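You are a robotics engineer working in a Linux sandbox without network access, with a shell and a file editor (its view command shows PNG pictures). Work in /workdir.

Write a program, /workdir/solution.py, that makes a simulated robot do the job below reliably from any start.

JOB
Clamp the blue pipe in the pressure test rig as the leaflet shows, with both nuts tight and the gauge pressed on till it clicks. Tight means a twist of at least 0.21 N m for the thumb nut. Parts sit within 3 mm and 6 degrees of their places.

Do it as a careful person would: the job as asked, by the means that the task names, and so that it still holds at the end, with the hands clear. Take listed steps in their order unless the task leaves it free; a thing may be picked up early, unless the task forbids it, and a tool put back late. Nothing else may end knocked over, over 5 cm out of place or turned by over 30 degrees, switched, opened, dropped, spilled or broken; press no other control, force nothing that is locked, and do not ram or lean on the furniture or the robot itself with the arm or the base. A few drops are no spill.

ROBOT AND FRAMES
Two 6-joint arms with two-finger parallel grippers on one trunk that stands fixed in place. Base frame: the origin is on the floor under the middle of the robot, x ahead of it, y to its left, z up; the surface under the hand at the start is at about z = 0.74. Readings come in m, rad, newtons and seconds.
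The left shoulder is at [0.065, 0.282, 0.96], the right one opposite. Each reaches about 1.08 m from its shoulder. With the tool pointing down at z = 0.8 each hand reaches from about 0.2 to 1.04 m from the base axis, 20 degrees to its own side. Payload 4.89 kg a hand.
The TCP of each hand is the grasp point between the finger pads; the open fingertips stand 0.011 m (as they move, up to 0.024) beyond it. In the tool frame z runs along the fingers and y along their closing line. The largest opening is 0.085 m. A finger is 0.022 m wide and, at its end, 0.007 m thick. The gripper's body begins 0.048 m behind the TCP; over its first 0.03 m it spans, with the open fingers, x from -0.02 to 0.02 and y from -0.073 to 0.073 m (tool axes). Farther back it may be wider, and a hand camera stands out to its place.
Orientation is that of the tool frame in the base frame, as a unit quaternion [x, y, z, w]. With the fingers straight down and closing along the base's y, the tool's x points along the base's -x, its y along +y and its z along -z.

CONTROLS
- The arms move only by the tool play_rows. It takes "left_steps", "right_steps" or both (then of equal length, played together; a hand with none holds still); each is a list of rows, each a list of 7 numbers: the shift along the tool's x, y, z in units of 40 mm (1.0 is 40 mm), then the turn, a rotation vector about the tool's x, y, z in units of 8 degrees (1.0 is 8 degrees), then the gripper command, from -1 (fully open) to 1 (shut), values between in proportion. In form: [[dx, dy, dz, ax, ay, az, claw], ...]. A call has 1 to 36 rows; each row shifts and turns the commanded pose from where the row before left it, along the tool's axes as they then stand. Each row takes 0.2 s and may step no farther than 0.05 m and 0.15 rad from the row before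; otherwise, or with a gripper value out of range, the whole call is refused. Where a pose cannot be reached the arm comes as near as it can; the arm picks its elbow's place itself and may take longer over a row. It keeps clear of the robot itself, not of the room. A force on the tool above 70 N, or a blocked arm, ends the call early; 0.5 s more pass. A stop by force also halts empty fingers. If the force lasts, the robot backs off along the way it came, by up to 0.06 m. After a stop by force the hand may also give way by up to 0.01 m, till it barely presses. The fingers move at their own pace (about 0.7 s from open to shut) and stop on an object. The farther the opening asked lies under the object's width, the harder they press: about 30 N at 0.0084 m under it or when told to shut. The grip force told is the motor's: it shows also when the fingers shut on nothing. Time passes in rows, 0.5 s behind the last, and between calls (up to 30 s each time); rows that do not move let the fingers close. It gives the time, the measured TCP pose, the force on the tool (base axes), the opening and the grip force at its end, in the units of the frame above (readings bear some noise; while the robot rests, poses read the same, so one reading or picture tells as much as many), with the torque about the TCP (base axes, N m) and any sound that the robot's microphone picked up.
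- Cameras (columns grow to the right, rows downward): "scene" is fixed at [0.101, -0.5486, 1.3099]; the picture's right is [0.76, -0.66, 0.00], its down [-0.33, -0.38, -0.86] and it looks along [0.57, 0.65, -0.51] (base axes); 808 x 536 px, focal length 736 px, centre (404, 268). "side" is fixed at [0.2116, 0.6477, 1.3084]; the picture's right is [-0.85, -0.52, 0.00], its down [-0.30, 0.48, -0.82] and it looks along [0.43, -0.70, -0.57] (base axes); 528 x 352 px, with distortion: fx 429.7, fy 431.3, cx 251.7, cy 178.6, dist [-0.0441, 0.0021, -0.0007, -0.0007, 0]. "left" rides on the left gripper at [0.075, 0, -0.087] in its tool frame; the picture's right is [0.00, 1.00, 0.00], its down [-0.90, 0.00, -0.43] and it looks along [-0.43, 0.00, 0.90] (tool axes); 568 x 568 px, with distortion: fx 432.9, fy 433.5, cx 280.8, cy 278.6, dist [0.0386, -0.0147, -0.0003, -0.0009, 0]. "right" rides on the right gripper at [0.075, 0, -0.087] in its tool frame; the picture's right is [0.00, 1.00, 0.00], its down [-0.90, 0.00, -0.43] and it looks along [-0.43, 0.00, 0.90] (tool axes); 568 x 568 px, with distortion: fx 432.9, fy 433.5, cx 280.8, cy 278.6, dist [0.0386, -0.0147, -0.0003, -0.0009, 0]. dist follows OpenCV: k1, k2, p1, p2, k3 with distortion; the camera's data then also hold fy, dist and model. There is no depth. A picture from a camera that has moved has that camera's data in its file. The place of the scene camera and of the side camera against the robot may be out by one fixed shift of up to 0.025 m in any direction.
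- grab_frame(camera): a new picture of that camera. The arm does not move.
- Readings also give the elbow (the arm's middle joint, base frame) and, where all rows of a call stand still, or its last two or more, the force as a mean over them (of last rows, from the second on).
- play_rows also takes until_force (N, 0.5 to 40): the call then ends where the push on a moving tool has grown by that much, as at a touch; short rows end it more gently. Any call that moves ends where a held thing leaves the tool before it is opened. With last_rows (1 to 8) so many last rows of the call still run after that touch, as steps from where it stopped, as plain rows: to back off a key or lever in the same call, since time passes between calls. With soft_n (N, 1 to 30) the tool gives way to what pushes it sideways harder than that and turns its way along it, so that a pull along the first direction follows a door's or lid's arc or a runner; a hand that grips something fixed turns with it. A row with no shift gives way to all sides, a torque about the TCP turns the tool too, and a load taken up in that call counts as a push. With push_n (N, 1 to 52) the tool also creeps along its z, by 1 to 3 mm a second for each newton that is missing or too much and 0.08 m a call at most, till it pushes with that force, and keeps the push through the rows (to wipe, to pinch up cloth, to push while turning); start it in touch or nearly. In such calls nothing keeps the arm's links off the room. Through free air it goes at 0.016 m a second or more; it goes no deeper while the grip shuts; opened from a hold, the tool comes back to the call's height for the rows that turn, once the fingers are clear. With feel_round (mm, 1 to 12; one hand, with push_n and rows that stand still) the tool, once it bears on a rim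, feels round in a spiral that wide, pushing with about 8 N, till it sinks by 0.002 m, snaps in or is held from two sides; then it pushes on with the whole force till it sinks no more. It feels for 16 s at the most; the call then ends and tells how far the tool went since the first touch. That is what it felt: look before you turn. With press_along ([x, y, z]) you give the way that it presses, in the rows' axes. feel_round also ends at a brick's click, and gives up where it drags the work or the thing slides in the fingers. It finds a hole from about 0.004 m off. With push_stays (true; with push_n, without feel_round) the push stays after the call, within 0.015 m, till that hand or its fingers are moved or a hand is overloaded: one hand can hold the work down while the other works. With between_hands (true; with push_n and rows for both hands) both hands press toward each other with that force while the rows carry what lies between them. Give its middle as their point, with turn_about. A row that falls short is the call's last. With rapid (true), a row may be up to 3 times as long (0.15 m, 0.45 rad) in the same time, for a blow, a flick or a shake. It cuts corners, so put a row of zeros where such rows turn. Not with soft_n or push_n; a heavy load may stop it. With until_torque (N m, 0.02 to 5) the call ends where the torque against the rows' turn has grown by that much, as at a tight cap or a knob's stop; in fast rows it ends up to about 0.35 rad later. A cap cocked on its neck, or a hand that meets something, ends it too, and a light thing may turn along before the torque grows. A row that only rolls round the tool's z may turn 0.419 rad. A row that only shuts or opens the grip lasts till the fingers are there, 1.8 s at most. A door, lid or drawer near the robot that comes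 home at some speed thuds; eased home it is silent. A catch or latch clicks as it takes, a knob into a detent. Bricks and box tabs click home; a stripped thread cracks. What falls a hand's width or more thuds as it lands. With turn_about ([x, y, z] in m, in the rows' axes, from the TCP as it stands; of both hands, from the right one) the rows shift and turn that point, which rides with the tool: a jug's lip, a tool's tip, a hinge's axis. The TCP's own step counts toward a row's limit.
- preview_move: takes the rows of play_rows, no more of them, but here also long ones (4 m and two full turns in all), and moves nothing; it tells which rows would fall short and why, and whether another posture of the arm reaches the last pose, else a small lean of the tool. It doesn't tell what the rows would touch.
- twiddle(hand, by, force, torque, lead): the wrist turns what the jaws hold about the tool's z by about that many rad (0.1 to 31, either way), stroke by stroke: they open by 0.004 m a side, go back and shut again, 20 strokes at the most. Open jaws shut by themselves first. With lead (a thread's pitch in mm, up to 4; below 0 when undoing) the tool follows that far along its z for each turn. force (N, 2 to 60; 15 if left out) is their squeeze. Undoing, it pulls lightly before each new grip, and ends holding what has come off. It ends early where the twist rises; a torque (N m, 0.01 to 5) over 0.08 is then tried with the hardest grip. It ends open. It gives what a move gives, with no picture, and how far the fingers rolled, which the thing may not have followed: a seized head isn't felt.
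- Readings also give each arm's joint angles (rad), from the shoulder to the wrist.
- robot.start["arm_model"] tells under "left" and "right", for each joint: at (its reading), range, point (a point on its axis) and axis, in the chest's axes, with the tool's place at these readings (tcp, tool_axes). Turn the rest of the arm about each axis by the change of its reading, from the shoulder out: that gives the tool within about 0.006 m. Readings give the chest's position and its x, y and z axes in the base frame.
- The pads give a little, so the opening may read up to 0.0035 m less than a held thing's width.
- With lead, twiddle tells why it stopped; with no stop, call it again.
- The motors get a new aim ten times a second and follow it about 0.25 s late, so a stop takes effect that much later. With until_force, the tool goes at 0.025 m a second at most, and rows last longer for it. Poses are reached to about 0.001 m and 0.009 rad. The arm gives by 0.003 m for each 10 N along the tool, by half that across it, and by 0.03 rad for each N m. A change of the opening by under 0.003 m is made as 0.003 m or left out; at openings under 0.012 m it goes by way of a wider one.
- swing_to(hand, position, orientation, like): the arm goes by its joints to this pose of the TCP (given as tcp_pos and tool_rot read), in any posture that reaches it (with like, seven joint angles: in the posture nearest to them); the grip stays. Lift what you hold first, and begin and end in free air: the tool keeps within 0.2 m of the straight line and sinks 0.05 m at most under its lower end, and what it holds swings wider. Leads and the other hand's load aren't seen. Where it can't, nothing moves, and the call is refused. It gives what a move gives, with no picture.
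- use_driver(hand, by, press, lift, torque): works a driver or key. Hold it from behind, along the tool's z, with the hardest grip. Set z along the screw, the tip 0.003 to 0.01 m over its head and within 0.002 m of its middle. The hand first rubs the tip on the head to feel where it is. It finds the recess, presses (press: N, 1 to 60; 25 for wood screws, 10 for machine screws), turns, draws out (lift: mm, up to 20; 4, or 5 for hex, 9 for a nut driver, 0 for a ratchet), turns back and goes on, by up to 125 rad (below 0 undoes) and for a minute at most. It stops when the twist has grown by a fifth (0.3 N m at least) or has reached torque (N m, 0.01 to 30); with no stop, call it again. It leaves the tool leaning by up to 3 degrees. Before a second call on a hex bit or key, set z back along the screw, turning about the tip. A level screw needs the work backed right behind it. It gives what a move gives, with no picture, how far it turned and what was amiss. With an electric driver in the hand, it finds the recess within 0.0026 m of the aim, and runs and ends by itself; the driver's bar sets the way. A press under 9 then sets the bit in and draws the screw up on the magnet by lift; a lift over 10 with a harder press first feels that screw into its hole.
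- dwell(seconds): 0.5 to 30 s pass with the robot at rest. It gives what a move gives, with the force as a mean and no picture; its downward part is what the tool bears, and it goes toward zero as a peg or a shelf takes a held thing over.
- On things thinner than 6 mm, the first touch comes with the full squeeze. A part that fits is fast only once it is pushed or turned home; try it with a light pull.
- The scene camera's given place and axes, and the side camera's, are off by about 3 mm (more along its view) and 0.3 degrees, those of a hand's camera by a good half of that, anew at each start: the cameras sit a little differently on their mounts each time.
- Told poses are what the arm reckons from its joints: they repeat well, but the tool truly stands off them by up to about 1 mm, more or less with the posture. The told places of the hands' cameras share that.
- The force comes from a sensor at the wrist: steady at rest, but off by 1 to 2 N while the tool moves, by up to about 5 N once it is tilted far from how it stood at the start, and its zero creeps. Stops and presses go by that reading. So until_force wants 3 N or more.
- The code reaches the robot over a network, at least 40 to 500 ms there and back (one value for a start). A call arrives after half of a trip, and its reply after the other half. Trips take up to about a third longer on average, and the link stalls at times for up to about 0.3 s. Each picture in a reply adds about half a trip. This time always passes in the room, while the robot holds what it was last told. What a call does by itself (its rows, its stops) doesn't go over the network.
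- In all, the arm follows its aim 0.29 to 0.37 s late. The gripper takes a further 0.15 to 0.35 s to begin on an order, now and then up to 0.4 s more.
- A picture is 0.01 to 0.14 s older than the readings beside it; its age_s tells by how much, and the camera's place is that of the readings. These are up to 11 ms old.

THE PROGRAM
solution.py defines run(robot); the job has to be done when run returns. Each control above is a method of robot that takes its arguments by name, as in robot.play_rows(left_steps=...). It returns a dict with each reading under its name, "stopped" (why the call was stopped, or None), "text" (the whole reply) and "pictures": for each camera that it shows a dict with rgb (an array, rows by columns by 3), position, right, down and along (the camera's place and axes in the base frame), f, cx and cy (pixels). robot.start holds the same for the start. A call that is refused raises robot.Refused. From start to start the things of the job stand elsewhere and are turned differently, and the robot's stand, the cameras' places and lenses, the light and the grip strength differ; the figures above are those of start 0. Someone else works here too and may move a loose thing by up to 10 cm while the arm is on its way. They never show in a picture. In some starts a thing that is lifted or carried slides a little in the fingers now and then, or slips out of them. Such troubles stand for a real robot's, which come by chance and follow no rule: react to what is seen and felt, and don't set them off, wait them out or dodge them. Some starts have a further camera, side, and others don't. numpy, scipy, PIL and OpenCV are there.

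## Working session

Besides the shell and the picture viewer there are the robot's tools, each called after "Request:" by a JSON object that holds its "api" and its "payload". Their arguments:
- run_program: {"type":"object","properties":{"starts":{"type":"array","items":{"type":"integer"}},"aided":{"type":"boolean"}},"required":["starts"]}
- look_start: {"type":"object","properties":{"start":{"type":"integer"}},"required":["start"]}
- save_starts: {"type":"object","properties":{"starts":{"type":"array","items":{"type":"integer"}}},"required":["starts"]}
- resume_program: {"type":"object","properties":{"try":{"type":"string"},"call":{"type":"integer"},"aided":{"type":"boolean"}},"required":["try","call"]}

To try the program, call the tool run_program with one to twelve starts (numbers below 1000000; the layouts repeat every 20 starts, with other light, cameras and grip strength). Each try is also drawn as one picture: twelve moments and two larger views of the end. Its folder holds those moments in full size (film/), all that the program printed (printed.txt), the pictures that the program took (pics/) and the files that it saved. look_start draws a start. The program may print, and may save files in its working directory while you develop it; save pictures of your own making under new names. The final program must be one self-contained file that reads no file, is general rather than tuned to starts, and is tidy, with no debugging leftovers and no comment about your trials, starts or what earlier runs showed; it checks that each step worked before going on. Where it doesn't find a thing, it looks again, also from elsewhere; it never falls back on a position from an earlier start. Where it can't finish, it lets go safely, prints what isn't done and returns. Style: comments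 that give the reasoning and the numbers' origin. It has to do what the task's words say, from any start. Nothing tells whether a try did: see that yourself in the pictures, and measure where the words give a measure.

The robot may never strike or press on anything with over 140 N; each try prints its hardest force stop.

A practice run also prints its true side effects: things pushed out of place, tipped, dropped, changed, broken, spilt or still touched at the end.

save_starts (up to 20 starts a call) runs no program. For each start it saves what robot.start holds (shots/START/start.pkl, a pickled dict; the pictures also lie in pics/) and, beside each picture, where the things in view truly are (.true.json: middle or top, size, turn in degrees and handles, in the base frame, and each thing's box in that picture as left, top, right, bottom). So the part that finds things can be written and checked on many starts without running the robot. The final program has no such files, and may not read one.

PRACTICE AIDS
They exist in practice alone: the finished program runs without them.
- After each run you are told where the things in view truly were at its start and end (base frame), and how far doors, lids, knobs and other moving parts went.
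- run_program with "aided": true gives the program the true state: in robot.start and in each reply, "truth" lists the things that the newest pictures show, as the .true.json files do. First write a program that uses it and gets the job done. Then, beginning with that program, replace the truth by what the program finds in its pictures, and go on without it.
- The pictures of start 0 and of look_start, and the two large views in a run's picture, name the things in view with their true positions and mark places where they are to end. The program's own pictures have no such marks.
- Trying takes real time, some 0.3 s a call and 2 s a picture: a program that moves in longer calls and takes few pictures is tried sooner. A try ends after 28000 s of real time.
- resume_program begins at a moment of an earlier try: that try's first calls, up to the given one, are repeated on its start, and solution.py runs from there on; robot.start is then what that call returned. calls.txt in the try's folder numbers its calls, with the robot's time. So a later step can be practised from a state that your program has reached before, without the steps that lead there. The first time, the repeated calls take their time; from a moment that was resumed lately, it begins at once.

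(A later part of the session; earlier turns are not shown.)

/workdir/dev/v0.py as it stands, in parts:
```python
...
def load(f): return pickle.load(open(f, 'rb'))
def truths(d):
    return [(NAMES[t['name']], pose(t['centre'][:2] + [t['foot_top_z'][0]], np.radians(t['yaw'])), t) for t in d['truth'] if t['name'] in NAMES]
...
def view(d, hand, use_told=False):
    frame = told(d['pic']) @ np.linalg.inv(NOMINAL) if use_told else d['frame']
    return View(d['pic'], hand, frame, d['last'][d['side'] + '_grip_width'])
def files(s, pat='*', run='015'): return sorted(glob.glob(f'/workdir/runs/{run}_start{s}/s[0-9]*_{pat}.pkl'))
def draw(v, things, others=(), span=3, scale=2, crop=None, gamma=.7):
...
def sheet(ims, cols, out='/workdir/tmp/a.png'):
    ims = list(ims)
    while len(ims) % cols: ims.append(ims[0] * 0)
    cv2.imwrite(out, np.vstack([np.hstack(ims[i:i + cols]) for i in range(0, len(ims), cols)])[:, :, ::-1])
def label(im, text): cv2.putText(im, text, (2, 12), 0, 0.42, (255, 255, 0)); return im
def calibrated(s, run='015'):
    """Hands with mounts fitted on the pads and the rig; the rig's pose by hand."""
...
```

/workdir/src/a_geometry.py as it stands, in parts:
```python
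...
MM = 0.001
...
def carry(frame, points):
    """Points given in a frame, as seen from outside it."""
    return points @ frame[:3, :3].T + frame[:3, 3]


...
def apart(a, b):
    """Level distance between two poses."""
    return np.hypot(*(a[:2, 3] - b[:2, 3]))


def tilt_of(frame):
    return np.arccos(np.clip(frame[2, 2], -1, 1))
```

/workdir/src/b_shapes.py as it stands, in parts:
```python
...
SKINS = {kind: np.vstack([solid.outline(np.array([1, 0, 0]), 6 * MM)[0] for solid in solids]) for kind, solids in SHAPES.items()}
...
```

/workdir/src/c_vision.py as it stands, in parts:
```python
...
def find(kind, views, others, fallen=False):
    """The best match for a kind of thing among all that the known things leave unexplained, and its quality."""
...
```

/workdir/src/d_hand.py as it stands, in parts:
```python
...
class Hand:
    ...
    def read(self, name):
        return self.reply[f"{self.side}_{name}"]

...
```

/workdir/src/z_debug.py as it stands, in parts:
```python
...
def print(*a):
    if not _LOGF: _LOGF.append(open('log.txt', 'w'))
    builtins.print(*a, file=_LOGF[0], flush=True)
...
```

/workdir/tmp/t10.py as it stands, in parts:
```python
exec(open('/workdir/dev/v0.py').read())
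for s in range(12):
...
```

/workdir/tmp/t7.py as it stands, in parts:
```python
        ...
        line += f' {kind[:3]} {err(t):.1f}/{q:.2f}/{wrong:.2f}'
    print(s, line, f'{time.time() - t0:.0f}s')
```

Request:
{"api": "run_program", "payload": {"starts": [12,13,14,15,16,17,18,19], "aided": true}}

```text
start 12: the program ran to its end; ended at 220 s after 152 calls; force stops 0; side effects: rig nut0 was dropped, not set down; rig yoke was dropped, not set down; rig plug was dropped, not set down; rig gauge was dropped, not set down; picture: runs/016_start12/film.png
truly, at the start (base frame, m): pipe test base middle [0.658, -0.011, 0.83], turned -82.0 degrees; seal ring middle [0.533, 0.02, 0.745], turned -139.0 degrees; water pipe middle [0.709, 0.126, 0.795], turned -17.0 degrees; end plug middle [0.761, -0.06, 0.766], turned 5.0 degrees; clamp bar middle [0.534, -0.267, 0.746], turned 143.0 degrees; thumb nut middle [0.827, -0.385, 0.747], turned -102.0 degrees; thumb nut middle [0.727, -0.283, 0.747], turned -90.0 degrees; pressure gauge middle [0.646, -0.183, 0.765], turned -111.0 degrees; gauge holder middle [0.71, -0.36, 0.751], turned -90.0 degrees
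truly, at the end (base frame, m): pipe test base middle [0.658, -0.011, 0.83], turned -82.0 degrees; seal ring middle [0.512, 0.099, 0.745], turned -157.0 degrees; water pipe middle [0.709, 0.127, 0.795], turned -12.0 degrees; end plug middle [0.76, -0.062, 0.766], turned 7.0 degrees; clamp bar middle [0.522, -0.22, 0.746], turned 131.0 degrees; thumb nut middle [0.759, -0.259, 0.754], turned 170.0 degrees; thumb nut middle [0.727, -0.283, 0.747], turned -90.0 degrees; pressure gauge middle [0.65, -0.125, 0.765], turned -124.0 degrees; gauge holder middle [0.71, -0.36, 0.751], turned -90.0 degrees
nut 1:0/7cm/0 gauge:0/3cm/0 plug:0/0cm/0 nut 2:skip ring:180/12cm/0 pipe:0/0cm/0 bar:0/15cm/0

start 13: the program ran to its end; ended at 250 s after 185 calls; force stops 0; side effects: rig pipe was dropped, not set down; rig nut1 was dropped, not set down; rig gauge was dropped, not set down; rig plug was dropped, not set down; picture: runs/016_start13/film.png
truly, at the start (base frame, m): pipe test base middle [0.64, 0.149, 0.83], turned 5.0 degrees; seal ring middle [0.498, 0.026, 0.745], turned -53.0 degrees; water pipe middle [0.477, 0.147, 0.795], turned 35.0 degrees; end plug middle [0.412, 0.246, 0.766], turned 76.0 degrees; clamp bar middle [0.445, -0.285, 0.746], turned -136.0 degrees; thumb nut middle [0.578, -0.061, 0.747], turned -46.0 degrees; thumb nut middle [0.736, -0.311, 0.747], turned 93.0 degrees; pressure gauge middle [0.724, -0.088, 0.765], turned -112.0 degrees; gauge holder middle [0.66, -0.31, 0.751], turned -90.0 degrees; leaflet middle [0.898, -0.078, 0.873], turned -94.0 degrees
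truly, at the end (base frame, m): pipe test base middle [0.64, 0.149, 0.83], turned 5.0 degrees; seal ring middle [0.46, 0.078, 0.767], turned -131.0 degrees; water pipe middle [0.423, 0.144, 0.765], turned 92.0 degrees; end plug middle [0.446, 0.238, 0.766], turned 64.0 degrees; clamp bar middle [0.447, -0.287, 0.746], turned -137.0 degrees; thumb nut middle [0.587, -0.054, 0.747], turned -51.0 degrees; thumb nut middle [0.726, -0.262, 0.747], turned 103.0 degrees; pressure gauge middle [0.759, 0.004, 0.765], turned -153.0 degrees; gauge holder middle [0.66, -0.31, 0.751], turned -90.0 degrees
nut 1:0/1cm/0 gauge:180/13cm/0 plug:0/8cm/0 nut 2:0/3cm/0 ring:90/6cm/-11 pipe:90/13cm/-9 bar:0/0cm/0

start 14: the program ran to its end; ended at 302 s after 176 calls; force stops 0; side effects: rig nut0 was dropped, not set down; rig plug was dropped, not set down; rig nut1 was dropped, not set down; rig gauge was dropped, not set down; picture: runs/016_start14/film.png
truly, at the start (base frame, m): pipe test base middle [0.614, 0.176, 0.83], turned 102.0 degrees; seal ring middle [0.417, 0.319, 0.745], turned -94.0 degrees; water pipe middle [0.489, 0.193, 0.795], turned -85.0 degrees; end plug middle [0.63, 0.365, 0.766], turned 93.0 degrees; clamp bar middle [0.748, -0.148, 0.746], turned -158.0 degrees; thumb nut middle [0.411, 0.219, 0.747], turned -67.0 degrees; thumb nut middle [0.382, 0.144, 0.747], turned -175.0 degrees; pressure gauge middle [0.506, 0.051, 0.765], turned 28.0 degrees; gauge holder middle [0.61, -0.11, 0.751], turned -90.0 degrees; leaflet middle [0.817, 0.181, 0.873], turned -80.0 degrees
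truly, at the end (base frame, m): pipe test base middle [0.614, 0.176, 0.83], turned 102.0 degrees; seal ring middle [0.569, 0.219, 0.771], turned -100.0 degrees; water pipe middle [0.455, 0.125, 0.765], turned -26.0 degrees; end plug middle [0.629, 0.336, 0.766], turned 87.0 degrees; clamp bar middle [0.747, -0.146, 0.746], turned -165.0 degrees; thumb nut middle [0.578, 0.184, 0.765], turned -61.0 degrees; thumb nut middle [0.526, 0.167, 0.747], turned 179.0 degrees; pressure gauge middle [0.559, 0.067, 0.765], turned -1.0 degrees; gauge holder middle [0.61, -0.11, 0.751], turned -90.0 degrees; leaflet middle [0.817, 0.181, 0.873], turned -80.0 degrees
nut 1:0/3cm/18 gauge:90/8cm/-10 plug:0/3cm/0 nut 2:0/4cm/0 ring:18/4cm/15 pipe:90/8cm/-8 bar:0/0cm/0

start 15: the program ran to its end; ended at 294 s after 182 calls; force stops 0; side effects: rig gauge on the floor; rig plug was dropped, not set down; rig nut0 was dropped, not set down; rig yoke was dropped, not set down; rig gauge was dropped, not set down; rig pipe was dropped, not set down; picture: runs/016_start15/film.png
truly, at the start (base frame, m): pipe test base middle [0.466, -0.12, 0.83], turned 155.0 degrees; seal ring middle [0.7, 0.151, 0.745], turned 117.0 degrees; water pipe middle [0.602, 0.093, 0.795], turned 7.0 degrees; end plug middle [0.642, -0.034, 0.766], turned 166.0 degrees; clamp bar middle [0.514, -0.297, 0.746], turned 45.0 degrees; thumb nut middle [0.751, -0.307, 0.747], turned -52.0 degrees; thumb nut middle [0.682, -0.178, 0.747], turned -90.0 degrees; pressure gauge middle [0.489, -0.439, 0.765], turned 112.0 degrees; gauge holder middle [0.66, -0.36, 0.751], turned -90.0 degrees
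truly, at the end (base frame, m): pipe test base middle [0.466, -0.12, 0.83], turned 155.0 degrees; seal ring middle [0.707, 0.262, 0.745], turned -126.0 degrees; water pipe middle [0.665, 0.138, 0.765], turned -45.0 degrees; end plug middle [0.636, -0.034, 0.766], turned 155.0 degrees; clamp bar middle [0.598, -0.194, 0.746], turned -3.0 degrees; thumb nut middle [0.601, -0.259, 0.747], turned 65.0 degrees; thumb nut middle [0.682, -0.178, 0.747], turned -90.0 degrees; pressure gauge middle [0.267, 0.002, 0.025], turned -56.0 degrees; gauge holder middle [0.66, -0.36, 0.751], turned -90.0 degrees; leaflet middle [0.897, -0.04, 0.873], turned -86.0 degrees
nut 1:0/9cm/0 gauge:0/2cm/12 plug:0/1cm/0 nut 2:90/4cm/-3 ring:180/9cm/0 pipe:90/16cm/-10 bar:0/13cm/0

start 16: the program ran to its end; ended at 229 s after 174 calls; force stops 0; side effects: rig gauge was dropped, not set down; rig nut0 was dropped, not set down; rig pipe was dropped, not set down; rig plug was dropped, not set down; rig yoke was dropped, not set down; picture: runs/016_start16/film.png
truly, at the start (base frame, m): pipe test base middle [0.638, -0.052, 0.83], turned -105.0 degrees; seal ring middle [0.571, 0.12, 0.745], turned -144.0 degrees; water pipe middle [0.762, -0.013, 0.795], turned -142.0 degrees; end plug middle [0.672, 0.107, 0.766], turned 106.0 degrees; clamp bar middle [0.738, -0.234, 0.746], turned 84.0 degrees; thumb nut middle [0.41, -0.121, 0.747], turned 115.0 degrees; thumb nut middle [0.515, 0.019, 0.747], turned -18.0 degrees; pressure gauge middle [0.601, -0.35, 0.765], turned 50.0 degrees; gauge holder middle [0.71, -0.36, 0.751], turned -90.0 degrees
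truly, at the end (base frame, m): pipe test base middle [0.638, -0.052, 0.83], turned -105.0 degrees; seal ring middle [0.595, 0.047, 0.745], turned -146.0 degrees; water pipe middle [0.761, 0.081, 0.765], turned -180.0 degrees; end plug middle [0.649, 0.108, 0.766], turned 107.0 degrees; clamp bar middle [0.745, -0.113, 0.746], turned 25.0 degrees; thumb nut middle [0.517, -0.014, 0.747], turned -122.0 degrees; thumb nut middle [0.515, 0.02, 0.747], turned -18.0 degrees; pressure gauge middle [0.6, -0.36, 0.765], turned 48.0 degrees; leaflet middle [0.935, -0.02, 0.873], turned -88.0 degrees; gauge holder middle [0.71, -0.36, 0.751], turned -90.0 degrees
nut 1:0/14cm/0 gauge:0/1cm/0 plug:0/6cm/0 nut 2:0/5cm/0 ring:0/3cm/0 pipe:90/9cm/-9 bar:0/7cm/0

start 17: the program ran to its end; ended at 290 s after 185 calls; force stops 0; side effects: rig nut1 was dropped, not set down; rig yoke was dropped, not set down; rig plug was dropped, not set down; rig pipe was dropped, not set down; rig gauge was dropped, not set down; picture: runs/016_start17/film.png
truly, at the start (base frame, m): pipe test base middle [0.664, -0.031, 0.83], turned 168.0 degrees; seal ring middle [0.665, 0.197, 0.745], turned 29.0 degrees; water pipe middle [0.723, 0.091, 0.795], turned 87.0 degrees; end plug middle [0.561, 0.13, 0.766], turned 34.0 degrees; clamp bar middle [0.544, -0.325, 0.746], turned 7.0 degrees; thumb nut middle [0.538, -0.146, 0.747], turned 149.0 degrees; thumb nut middle [0.59, -0.155, 0.747], turned 82.0 degrees; pressure gauge middle [0.4, -0.12, 0.765], turned -114.0 degrees; gauge holder middle [0.66, -0.36, 0.751], turned -90.0 degrees; leaflet middle [0.89, -0.115, 0.873], turned -87.0 degrees; pellet jar middle [0.95, 0.35, 0.787], turned -89.0 degrees
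truly, at the end (base frame, m): pipe test base middle [0.664, -0.031, 0.83], turned 168.0 degrees; seal ring middle [0.665, 0.378, 0.745], turned 34.0 degrees; water pipe middle [0.78, 0.158, 0.765], turned 149.0 degrees; end plug middle [0.602, 0.07, 0.766], turned 23.0 degrees; clamp bar middle [0.619, -0.135, 0.746], turned 30.0 degrees; thumb nut middle [0.522, -0.183, 0.747], turned 149.0 degrees; thumb nut middle [0.636, -0.082, 0.747], turned 117.0 degrees; pressure gauge middle [0.399, -0.12, 0.765], turned -115.0 degrees; leaflet middle [0.89, -0.115, 0.873], turned -87.0 degrees; gauge holder middle [0.66, -0.36, 0.751], turned -90.0 degrees
nut 1:180/4cm/0 gauge:0/0cm/0 plug:0/3cm/0 nut 2:90/6cm/-5 ring:0/16cm/0 pipe:90/20cm/-10 bar:0/3cm/0

start 18: the program ran to its end; ended at 229 s after 176 calls; force stops 0; side effects: rig plug was dropped, not set down; rig yoke was dropped, not set down; rig pipe was dropped, not set down; rig nut1 was dropped, not set down; rig gauge was dropped, not set down; picture: runs/016_start18/film.png
truly, at the start (base frame, m): pipe test base middle [0.687, 0.243, 0.83], turned -7.0 degrees; seal ring middle [0.453, 0.215, 0.745], turned 172.0 degrees; water pipe middle [0.641, 0.428, 0.795], turned -42.0 degrees; end plug middle [0.554, 0.228, 0.766], turned -61.0 degrees; clamp bar middle [0.598, 0.033, 0.746], turned -130.0 degrees; thumb nut middle [0.46, 0.08, 0.747], turned -142.0 degrees; thumb nut middle [0.7, -0.024, 0.747], turned 123.0 degrees; pressure gauge middle [0.683, -0.105, 0.765], turned 41.0 degrees; gauge holder middle [0.66, -0.21, 0.751], turned -90.0 degrees; leaflet middle [0.886, 0.066, 0.873], turned -89.0 degrees
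truly, at the end (base frame, m): pipe test base middle [0.687, 0.243, 0.83], turned -7.0 degrees; seal ring middle [0.429, 0.527, 0.745], turned -156.0 degrees; water pipe middle [0.672, 0.4, 0.765], turned 2.0 degrees; end plug middle [0.536, 0.231, 0.766], turned -51.0 degrees; clamp bar middle [0.631, 0.148, 0.746], turned -21.0 degrees; thumb nut middle [0.464, 0.084, 0.747], turned -136.0 degrees; thumb nut middle [0.694, 0.145, 0.797], turned 105.0 degrees; pressure gauge middle [0.695, 0.16, 0.765], turned 24.0 degrees; leaflet middle [0.886, 0.066, 0.873], turned -89.0 degrees; gauge holder middle [0.66, -0.21, 0.751], turned -90.0 degrees
nut 1:0/1cm/0 gauge:0/2cm/0 plug:0/2cm/0 nut 2:0/3cm/50 ring:180/30cm/0 pipe:90/15cm/-9 bar:0/2cm/0

start 19: the program ran to its end; ended at 251 s after 161 calls; force stops 0; side effects: rig yoke was dropped, not set down; rig gauge was dropped, not set down; rig plug was dropped, not set down; rig nut0 was dropped, not set down; picture: runs/016_start19/film.png
truly, at the start (base frame, m): pipe test base middle [0.651, 0.092, 0.83], turned 16.0 degrees; seal ring middle [0.5, 0.05, 0.745], turned -179.0 degrees; water pipe middle [0.732, 0.216, 0.795], turned 120.0 degrees; end plug middle [0.636, 0.264, 0.766], turned -68.0 degrees; clamp bar middle [0.564, -0.118, 0.746], turned -64.0 degrees; thumb nut middle [0.721, -0.223, 0.747], turned -59.0 degrees; thumb nut middle [0.668, -0.006, 0.747], turned -96.0 degrees; pressure gauge middle [0.577, -0.31, 0.765], turned 30.0 degrees; gauge holder middle [0.71, -0.31, 0.751], turned -90.0 degrees; pellet jar middle [1.0, 0.4, 0.787], turned -89.0 degrees; retain box middle [0.98, 0.56, 0.777], turned -96.0 degrees
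truly, at the end (base frame, m): pipe test base middle [0.651, 0.092, 0.83], turned 16.0 degrees; seal ring middle [0.558, 0.108, 0.756], turned 102.0 degrees; water pipe middle [0.731, 0.197, 0.795], turned 136.0 degrees; end plug middle [0.643, 0.19, 0.766], turned -87.0 degrees; clamp bar middle [0.616, 0.083, 0.776], turned -90.0 degrees; thumb nut middle [0.701, -0.068, 0.747], turned 85.0 degrees; thumb nut middle [0.668, -0.006, 0.747], turned -96.0 degrees; pressure gauge middle [0.603, -0.308, 0.765], turned 96.0 degrees; leaflet middle [0.949, 0.069, 0.873], turned -86.0 degrees
nut 1:0/22cm/0 gauge:90/3cm/-10 plug:0/7cm/0 nut 2:skip ring:156/6cm/-4 pipe:0/7cm/0 bar:90/3cm/18
```

```bash
cd /workdir; cat > tmp/t11.py <<'EOF'
exec(open('/workdir/dev/v0.py').read())
def middle(t): return carry(t.frame, np.array([0, 0, SKINS[t.kind][:, 2].max() / 2]))
ims = []
for s in map(int, sys.argv[2:]):
    hands, bases = calibrated(s, '016')
    ds = [load(f) for f in files(s, '*', '016')]
    vs = [view(d, hands[d['side']]) for d in ds[:6]]
    known = []
    for kind in ['base', 'leaflet', 'bar', 'pipe', 'gauge', 'holder', 'ring', 'plug', 'nut', 'nut']:
        t, q = find(kind, vs, known)
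        if q < .4: print(s, 'weak', kind, q)
        if t: known.append(t)
    for i, d in enumerate(ds):
        if not d['tag'].startswith('lost'): continue
        name = d['tag'][5:]; kind = name.split()[0]
        was = [e for e in ds[:i] if e['tag'] == 'shut ' + name][-1]['frame']
        old = min([t for t in known if t.kind == kind], key=lambda t: apart(t.frame, was)); known.remove(old)
        group = [e for e in ds[i + 1:i + 3] if e['tag'] == 'fallen ' + name]
        t0 = time.time(); v0 = view(d, hands[d['side']]); t1, q1 = find(kind, [v0], known, True)
        views = [view(e, hands[e['side']]) for e in group] or [v0]
        t2, q2 = find(kind, views, known, True)
        def rep(t, q):
            if t is None: return 'NONE'
            tr = min([tr for e in [d] + group for k, F, tr in truths(e) if k == kind], key=lambda tr: np.linalg.norm(tr['centre'] - middle(t)), default=None)
            return f"q {q:.2f} tilt {np.degrees(tilt_of(t.frame)):3.0f}/{tr['tilt']:3d} err {np.linalg.norm(tr['centre'] - middle(t)) / MM:5.1f}" if tr else f'q {q:.2f} no truth'
        print(s, f'{name:6}', rep(t1, q1), '|', rep(t2, q2), f'{time.time() - t0:.0f}s', flush=True)
        if t2:
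            if tilt_of(t2.frame) > .1 or q2 < .6: ims.append(label(draw(views[0], [t2], known, crop=300), f'{s} {name} {q2:.2f}'))
            known.append(t2)
sheet(ims, 6, sys.argv[1])
EOF
python3 tmp/t11.py tmp/b.png 16 17 18 19 > tmp/o.txt 2>&1 & python3 tmp/t11.py tmp/a.png 12 13 14 15; wait; cat tmp/o.txt; python3 -c "
import cv2,numpy as np
cv2.imwrite('/workdir/tmp/a.png',np.vstack([cv2.imread('/workdir/tmp/a.png'),cv2.imread('/workdir/tmp/b.png')]))"
```

```text
12 nut 1  q 0.75 tilt  85/ 90 err   1.3 | q 0.59 tilt  88/ 90 err   1.4 2s
12 gauge  NONE | q 0.82 tilt   0/  0 err   0.7 4s
12 plug   q 0.61 tilt  12/  0 err   4.8 | q 0.45 tilt   0/  0 err   1.0 2s
12 ring   q 0.85 tilt   0/180 err   2.3 | q 0.91 tilt   0/180 err   1.5 3s
12 pipe   q 0.73 tilt   0/  0 err   1.0 | q 0.77 tilt   0/  0 err   1.0 1s
12 bar    q 0.88 tilt   0/  0 err   0.7 | q 0.90 tilt   0/  0 err   1.4 1s
13 weak plug 0.3929359280333227
13 nut 1  q 0.84 tilt 180/  0 err   0.8 | q 0.85 tilt   0/  0 err   0.4 2s
13 gauge  q 0.80 tilt 180/180 err   0.9 | q 0.84 tilt 180/180 err   0.2 3s
13 plug   q 0.51 tilt   0/  0 err   0.9 | q 0.41 tilt   0/  0 err   1.2 3s
13 nut 2  q 0.83 tilt 180/  0 err   1.5 | q 0.80 tilt   0/  0 err   0.9 2s
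13 ring   q 0.79 tilt  84/ 90 err   1.7 | q 0.83 tilt  90/ 90 err   0.3 5s
13 pipe   q 0.60 tilt  89/ 90 err  16.8 | q 0.80 tilt  89/ 90 err   1.4 1s
13 bar    q 0.93 tilt   0/  0 err   1.0 | q 0.90 tilt   0/  0 err   0.4 1s
14 weak holder 0.393922608636122
14 weak nut 0.019106192574103297
14 nut 1  q 0.68 tilt 152/  0 err   6.2 | q 0.82 tilt 165/  0 err   6.3 3s
14 gauge  q 0.59 tilt  89/ 90 err   2.2 | q 0.65 tilt  90/ 90 err   1.4 5s
14 plug   q 0.00 tilt 180/  0 err  22.5 | q 0.08 tilt  38/  0 err 381.0 4s
14 nut 2  q 0.85 tilt 180/  0 err   1.7 | q 0.69 tilt   0/  0 err   0.8 7s
14 ring   q 0.61 tilt   0/ 18 err  26.3 | q 0.54 tilt  17/ 18 err   1.1 4s
14 pipe   q 0.84 tilt  90/ 90 err   1.3 | q 0.75 tilt  89/ 90 err   0.7 1s
14 bar    q 0.90 tilt   0/  0 err   1.2 | q 0.86 tilt   0/  0 err   0.5 1s
15 nut 1  q 0.78 tilt 180/  0 err   0.3 | q 0.77 tilt   0/  0 err   1.1 1s
15 gauge  q 0.74 tilt 148/  0 err 593.7 | q 0.72 tilt 148/  0 err 447.0 2s
15 plug   q 0.40 tilt   5/  0 err   1.6 | q 0.50 tilt   0/  0 err   1.6 1s
15 nut 2  q 0.81 tilt  91/ 90 err   1.5 | q 0.56 tilt  94/ 90 err   1.4 1s
15 ring   q 0.79 tilt   0/180 err   0.1 | q 0.82 tilt   0/180 err   0.5 3s
15 pipe   q 0.79 tilt  89/ 90 err   1.0 | q 0.80 tilt  89/ 90 err   0.9 1s
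15 bar    q 0.88 tilt   0/  0 err   0.8 | q 0.87 tilt   0/  0 err   1.5 1s
16 nut 1  q 0.53 tilt 180/  0 err   1.7 | q 0.59 tilt 170/  0 err   3.1 1s
16 gauge  q 0.12 tilt  52/  0 err 450.5 | q 0.81 tilt   0/  0 err   0.6 2s
16 plug   q 0.43 tilt   0/  0 err   1.1 | q 0.48 tilt   0/  0 err   0.8 3s
16 nut 2  q 0.75 tilt 180/180 err   0.3 | q 0.73 tilt 180/180 err   0.4 1s
16 ring   q 0.76 tilt   0/  0 err   0.4 | q 0.86 tilt   0/  0 err   0.5 3s
16 pipe   q 0.82 tilt  89/ 90 err   0.8 | q 0.79 tilt  89/ 90 err   1.6 2s
16 bar    q 0.89 tilt   0/  0 err   0.4 | q 0.91 tilt   0/  0 err   0.2 2s
17 weak plug 0.3459529173890476
17 nut 1  q 0.80 tilt 180/180 err   0.5 | q 0.77 tilt 180/180 err   0.4 1s
17 gauge  NONE | q 0.80 tilt   0/  0 err   0.6 2s
17 plug   q 0.45 tilt   9/  0 err   3.9 | q 0.41 tilt   0/  0 err   0.8 1s
17 nut 2  q 0.77 tilt  88/ 90 err   2.1 | q 0.63 tilt  88/ 90 err   2.0 2s
17 ring   q 0.76 tilt   0/  0 err   1.2 | q 0.84 tilt   0/  0 err   0.5 5s
17 pipe   q 0.83 tilt  90/ 90 err   1.0 | q 0.80 tilt  88/ 90 err   2.3 3s
17 bar    q 0.92 tilt   0/  0 err   0.5 | q 0.90 tilt   0/  0 err   0.7 1s
18 nut 1  q 0.83 tilt 180/  0 err   0.4 | q 0.79 tilt   0/  0 err   0.7 2s
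18 gauge  q 0.77 tilt   0/  0 err   0.1 | q 0.81 tilt   0/  0 err   0.2 6s
18 plug   q 0.54 tilt   8/  0 err   3.0 | q 0.44 tilt   0/  0 err   0.9 1s
18 nut 2  q 0.63 tilt 149/  0 err   6.8 | q 0.69 tilt 163/  0 err   5.2 3s
18 ring   q 0.24 tilt   0/180 err 236.5 | q 0.88 tilt   0/180 err   0.4 1s
18 pipe   q 0.76 tilt  88/ 90 err   3.2 | q 0.77 tilt  90/ 90 err   0.3 3s
18 bar    q 0.92 tilt   0/  0 err   0.8 | q 0.89 tilt   0/  0 err   0.5 2s
19 nut 1  q 0.70 tilt   0/180 err   2.6 | q 0.74 tilt 180/180 err   0.3 1s
19 gauge  q 0.68 tilt  89/ 90 err   2.5 | q 0.66 tilt  90/ 90 err   1.4 2s
19 plug   q 0.46 tilt   5/  0 err   3.4 | q 0.43 tilt   0/  0 err   1.5 1s
19 ring   q 0.70 tilt  21/156 err   1.7 | q 0.76 tilt  24/156 err   1.3 3s
19 pipe   q 0.76 tilt   0/  0 err   0.8 | q 0.74 tilt   0/  0 err   1.3 1s
19 bar    q 0.84 tilt  88/ 90 err   1.4 | q 0.52 tilt  88/ 90 err   2.4 3s
```

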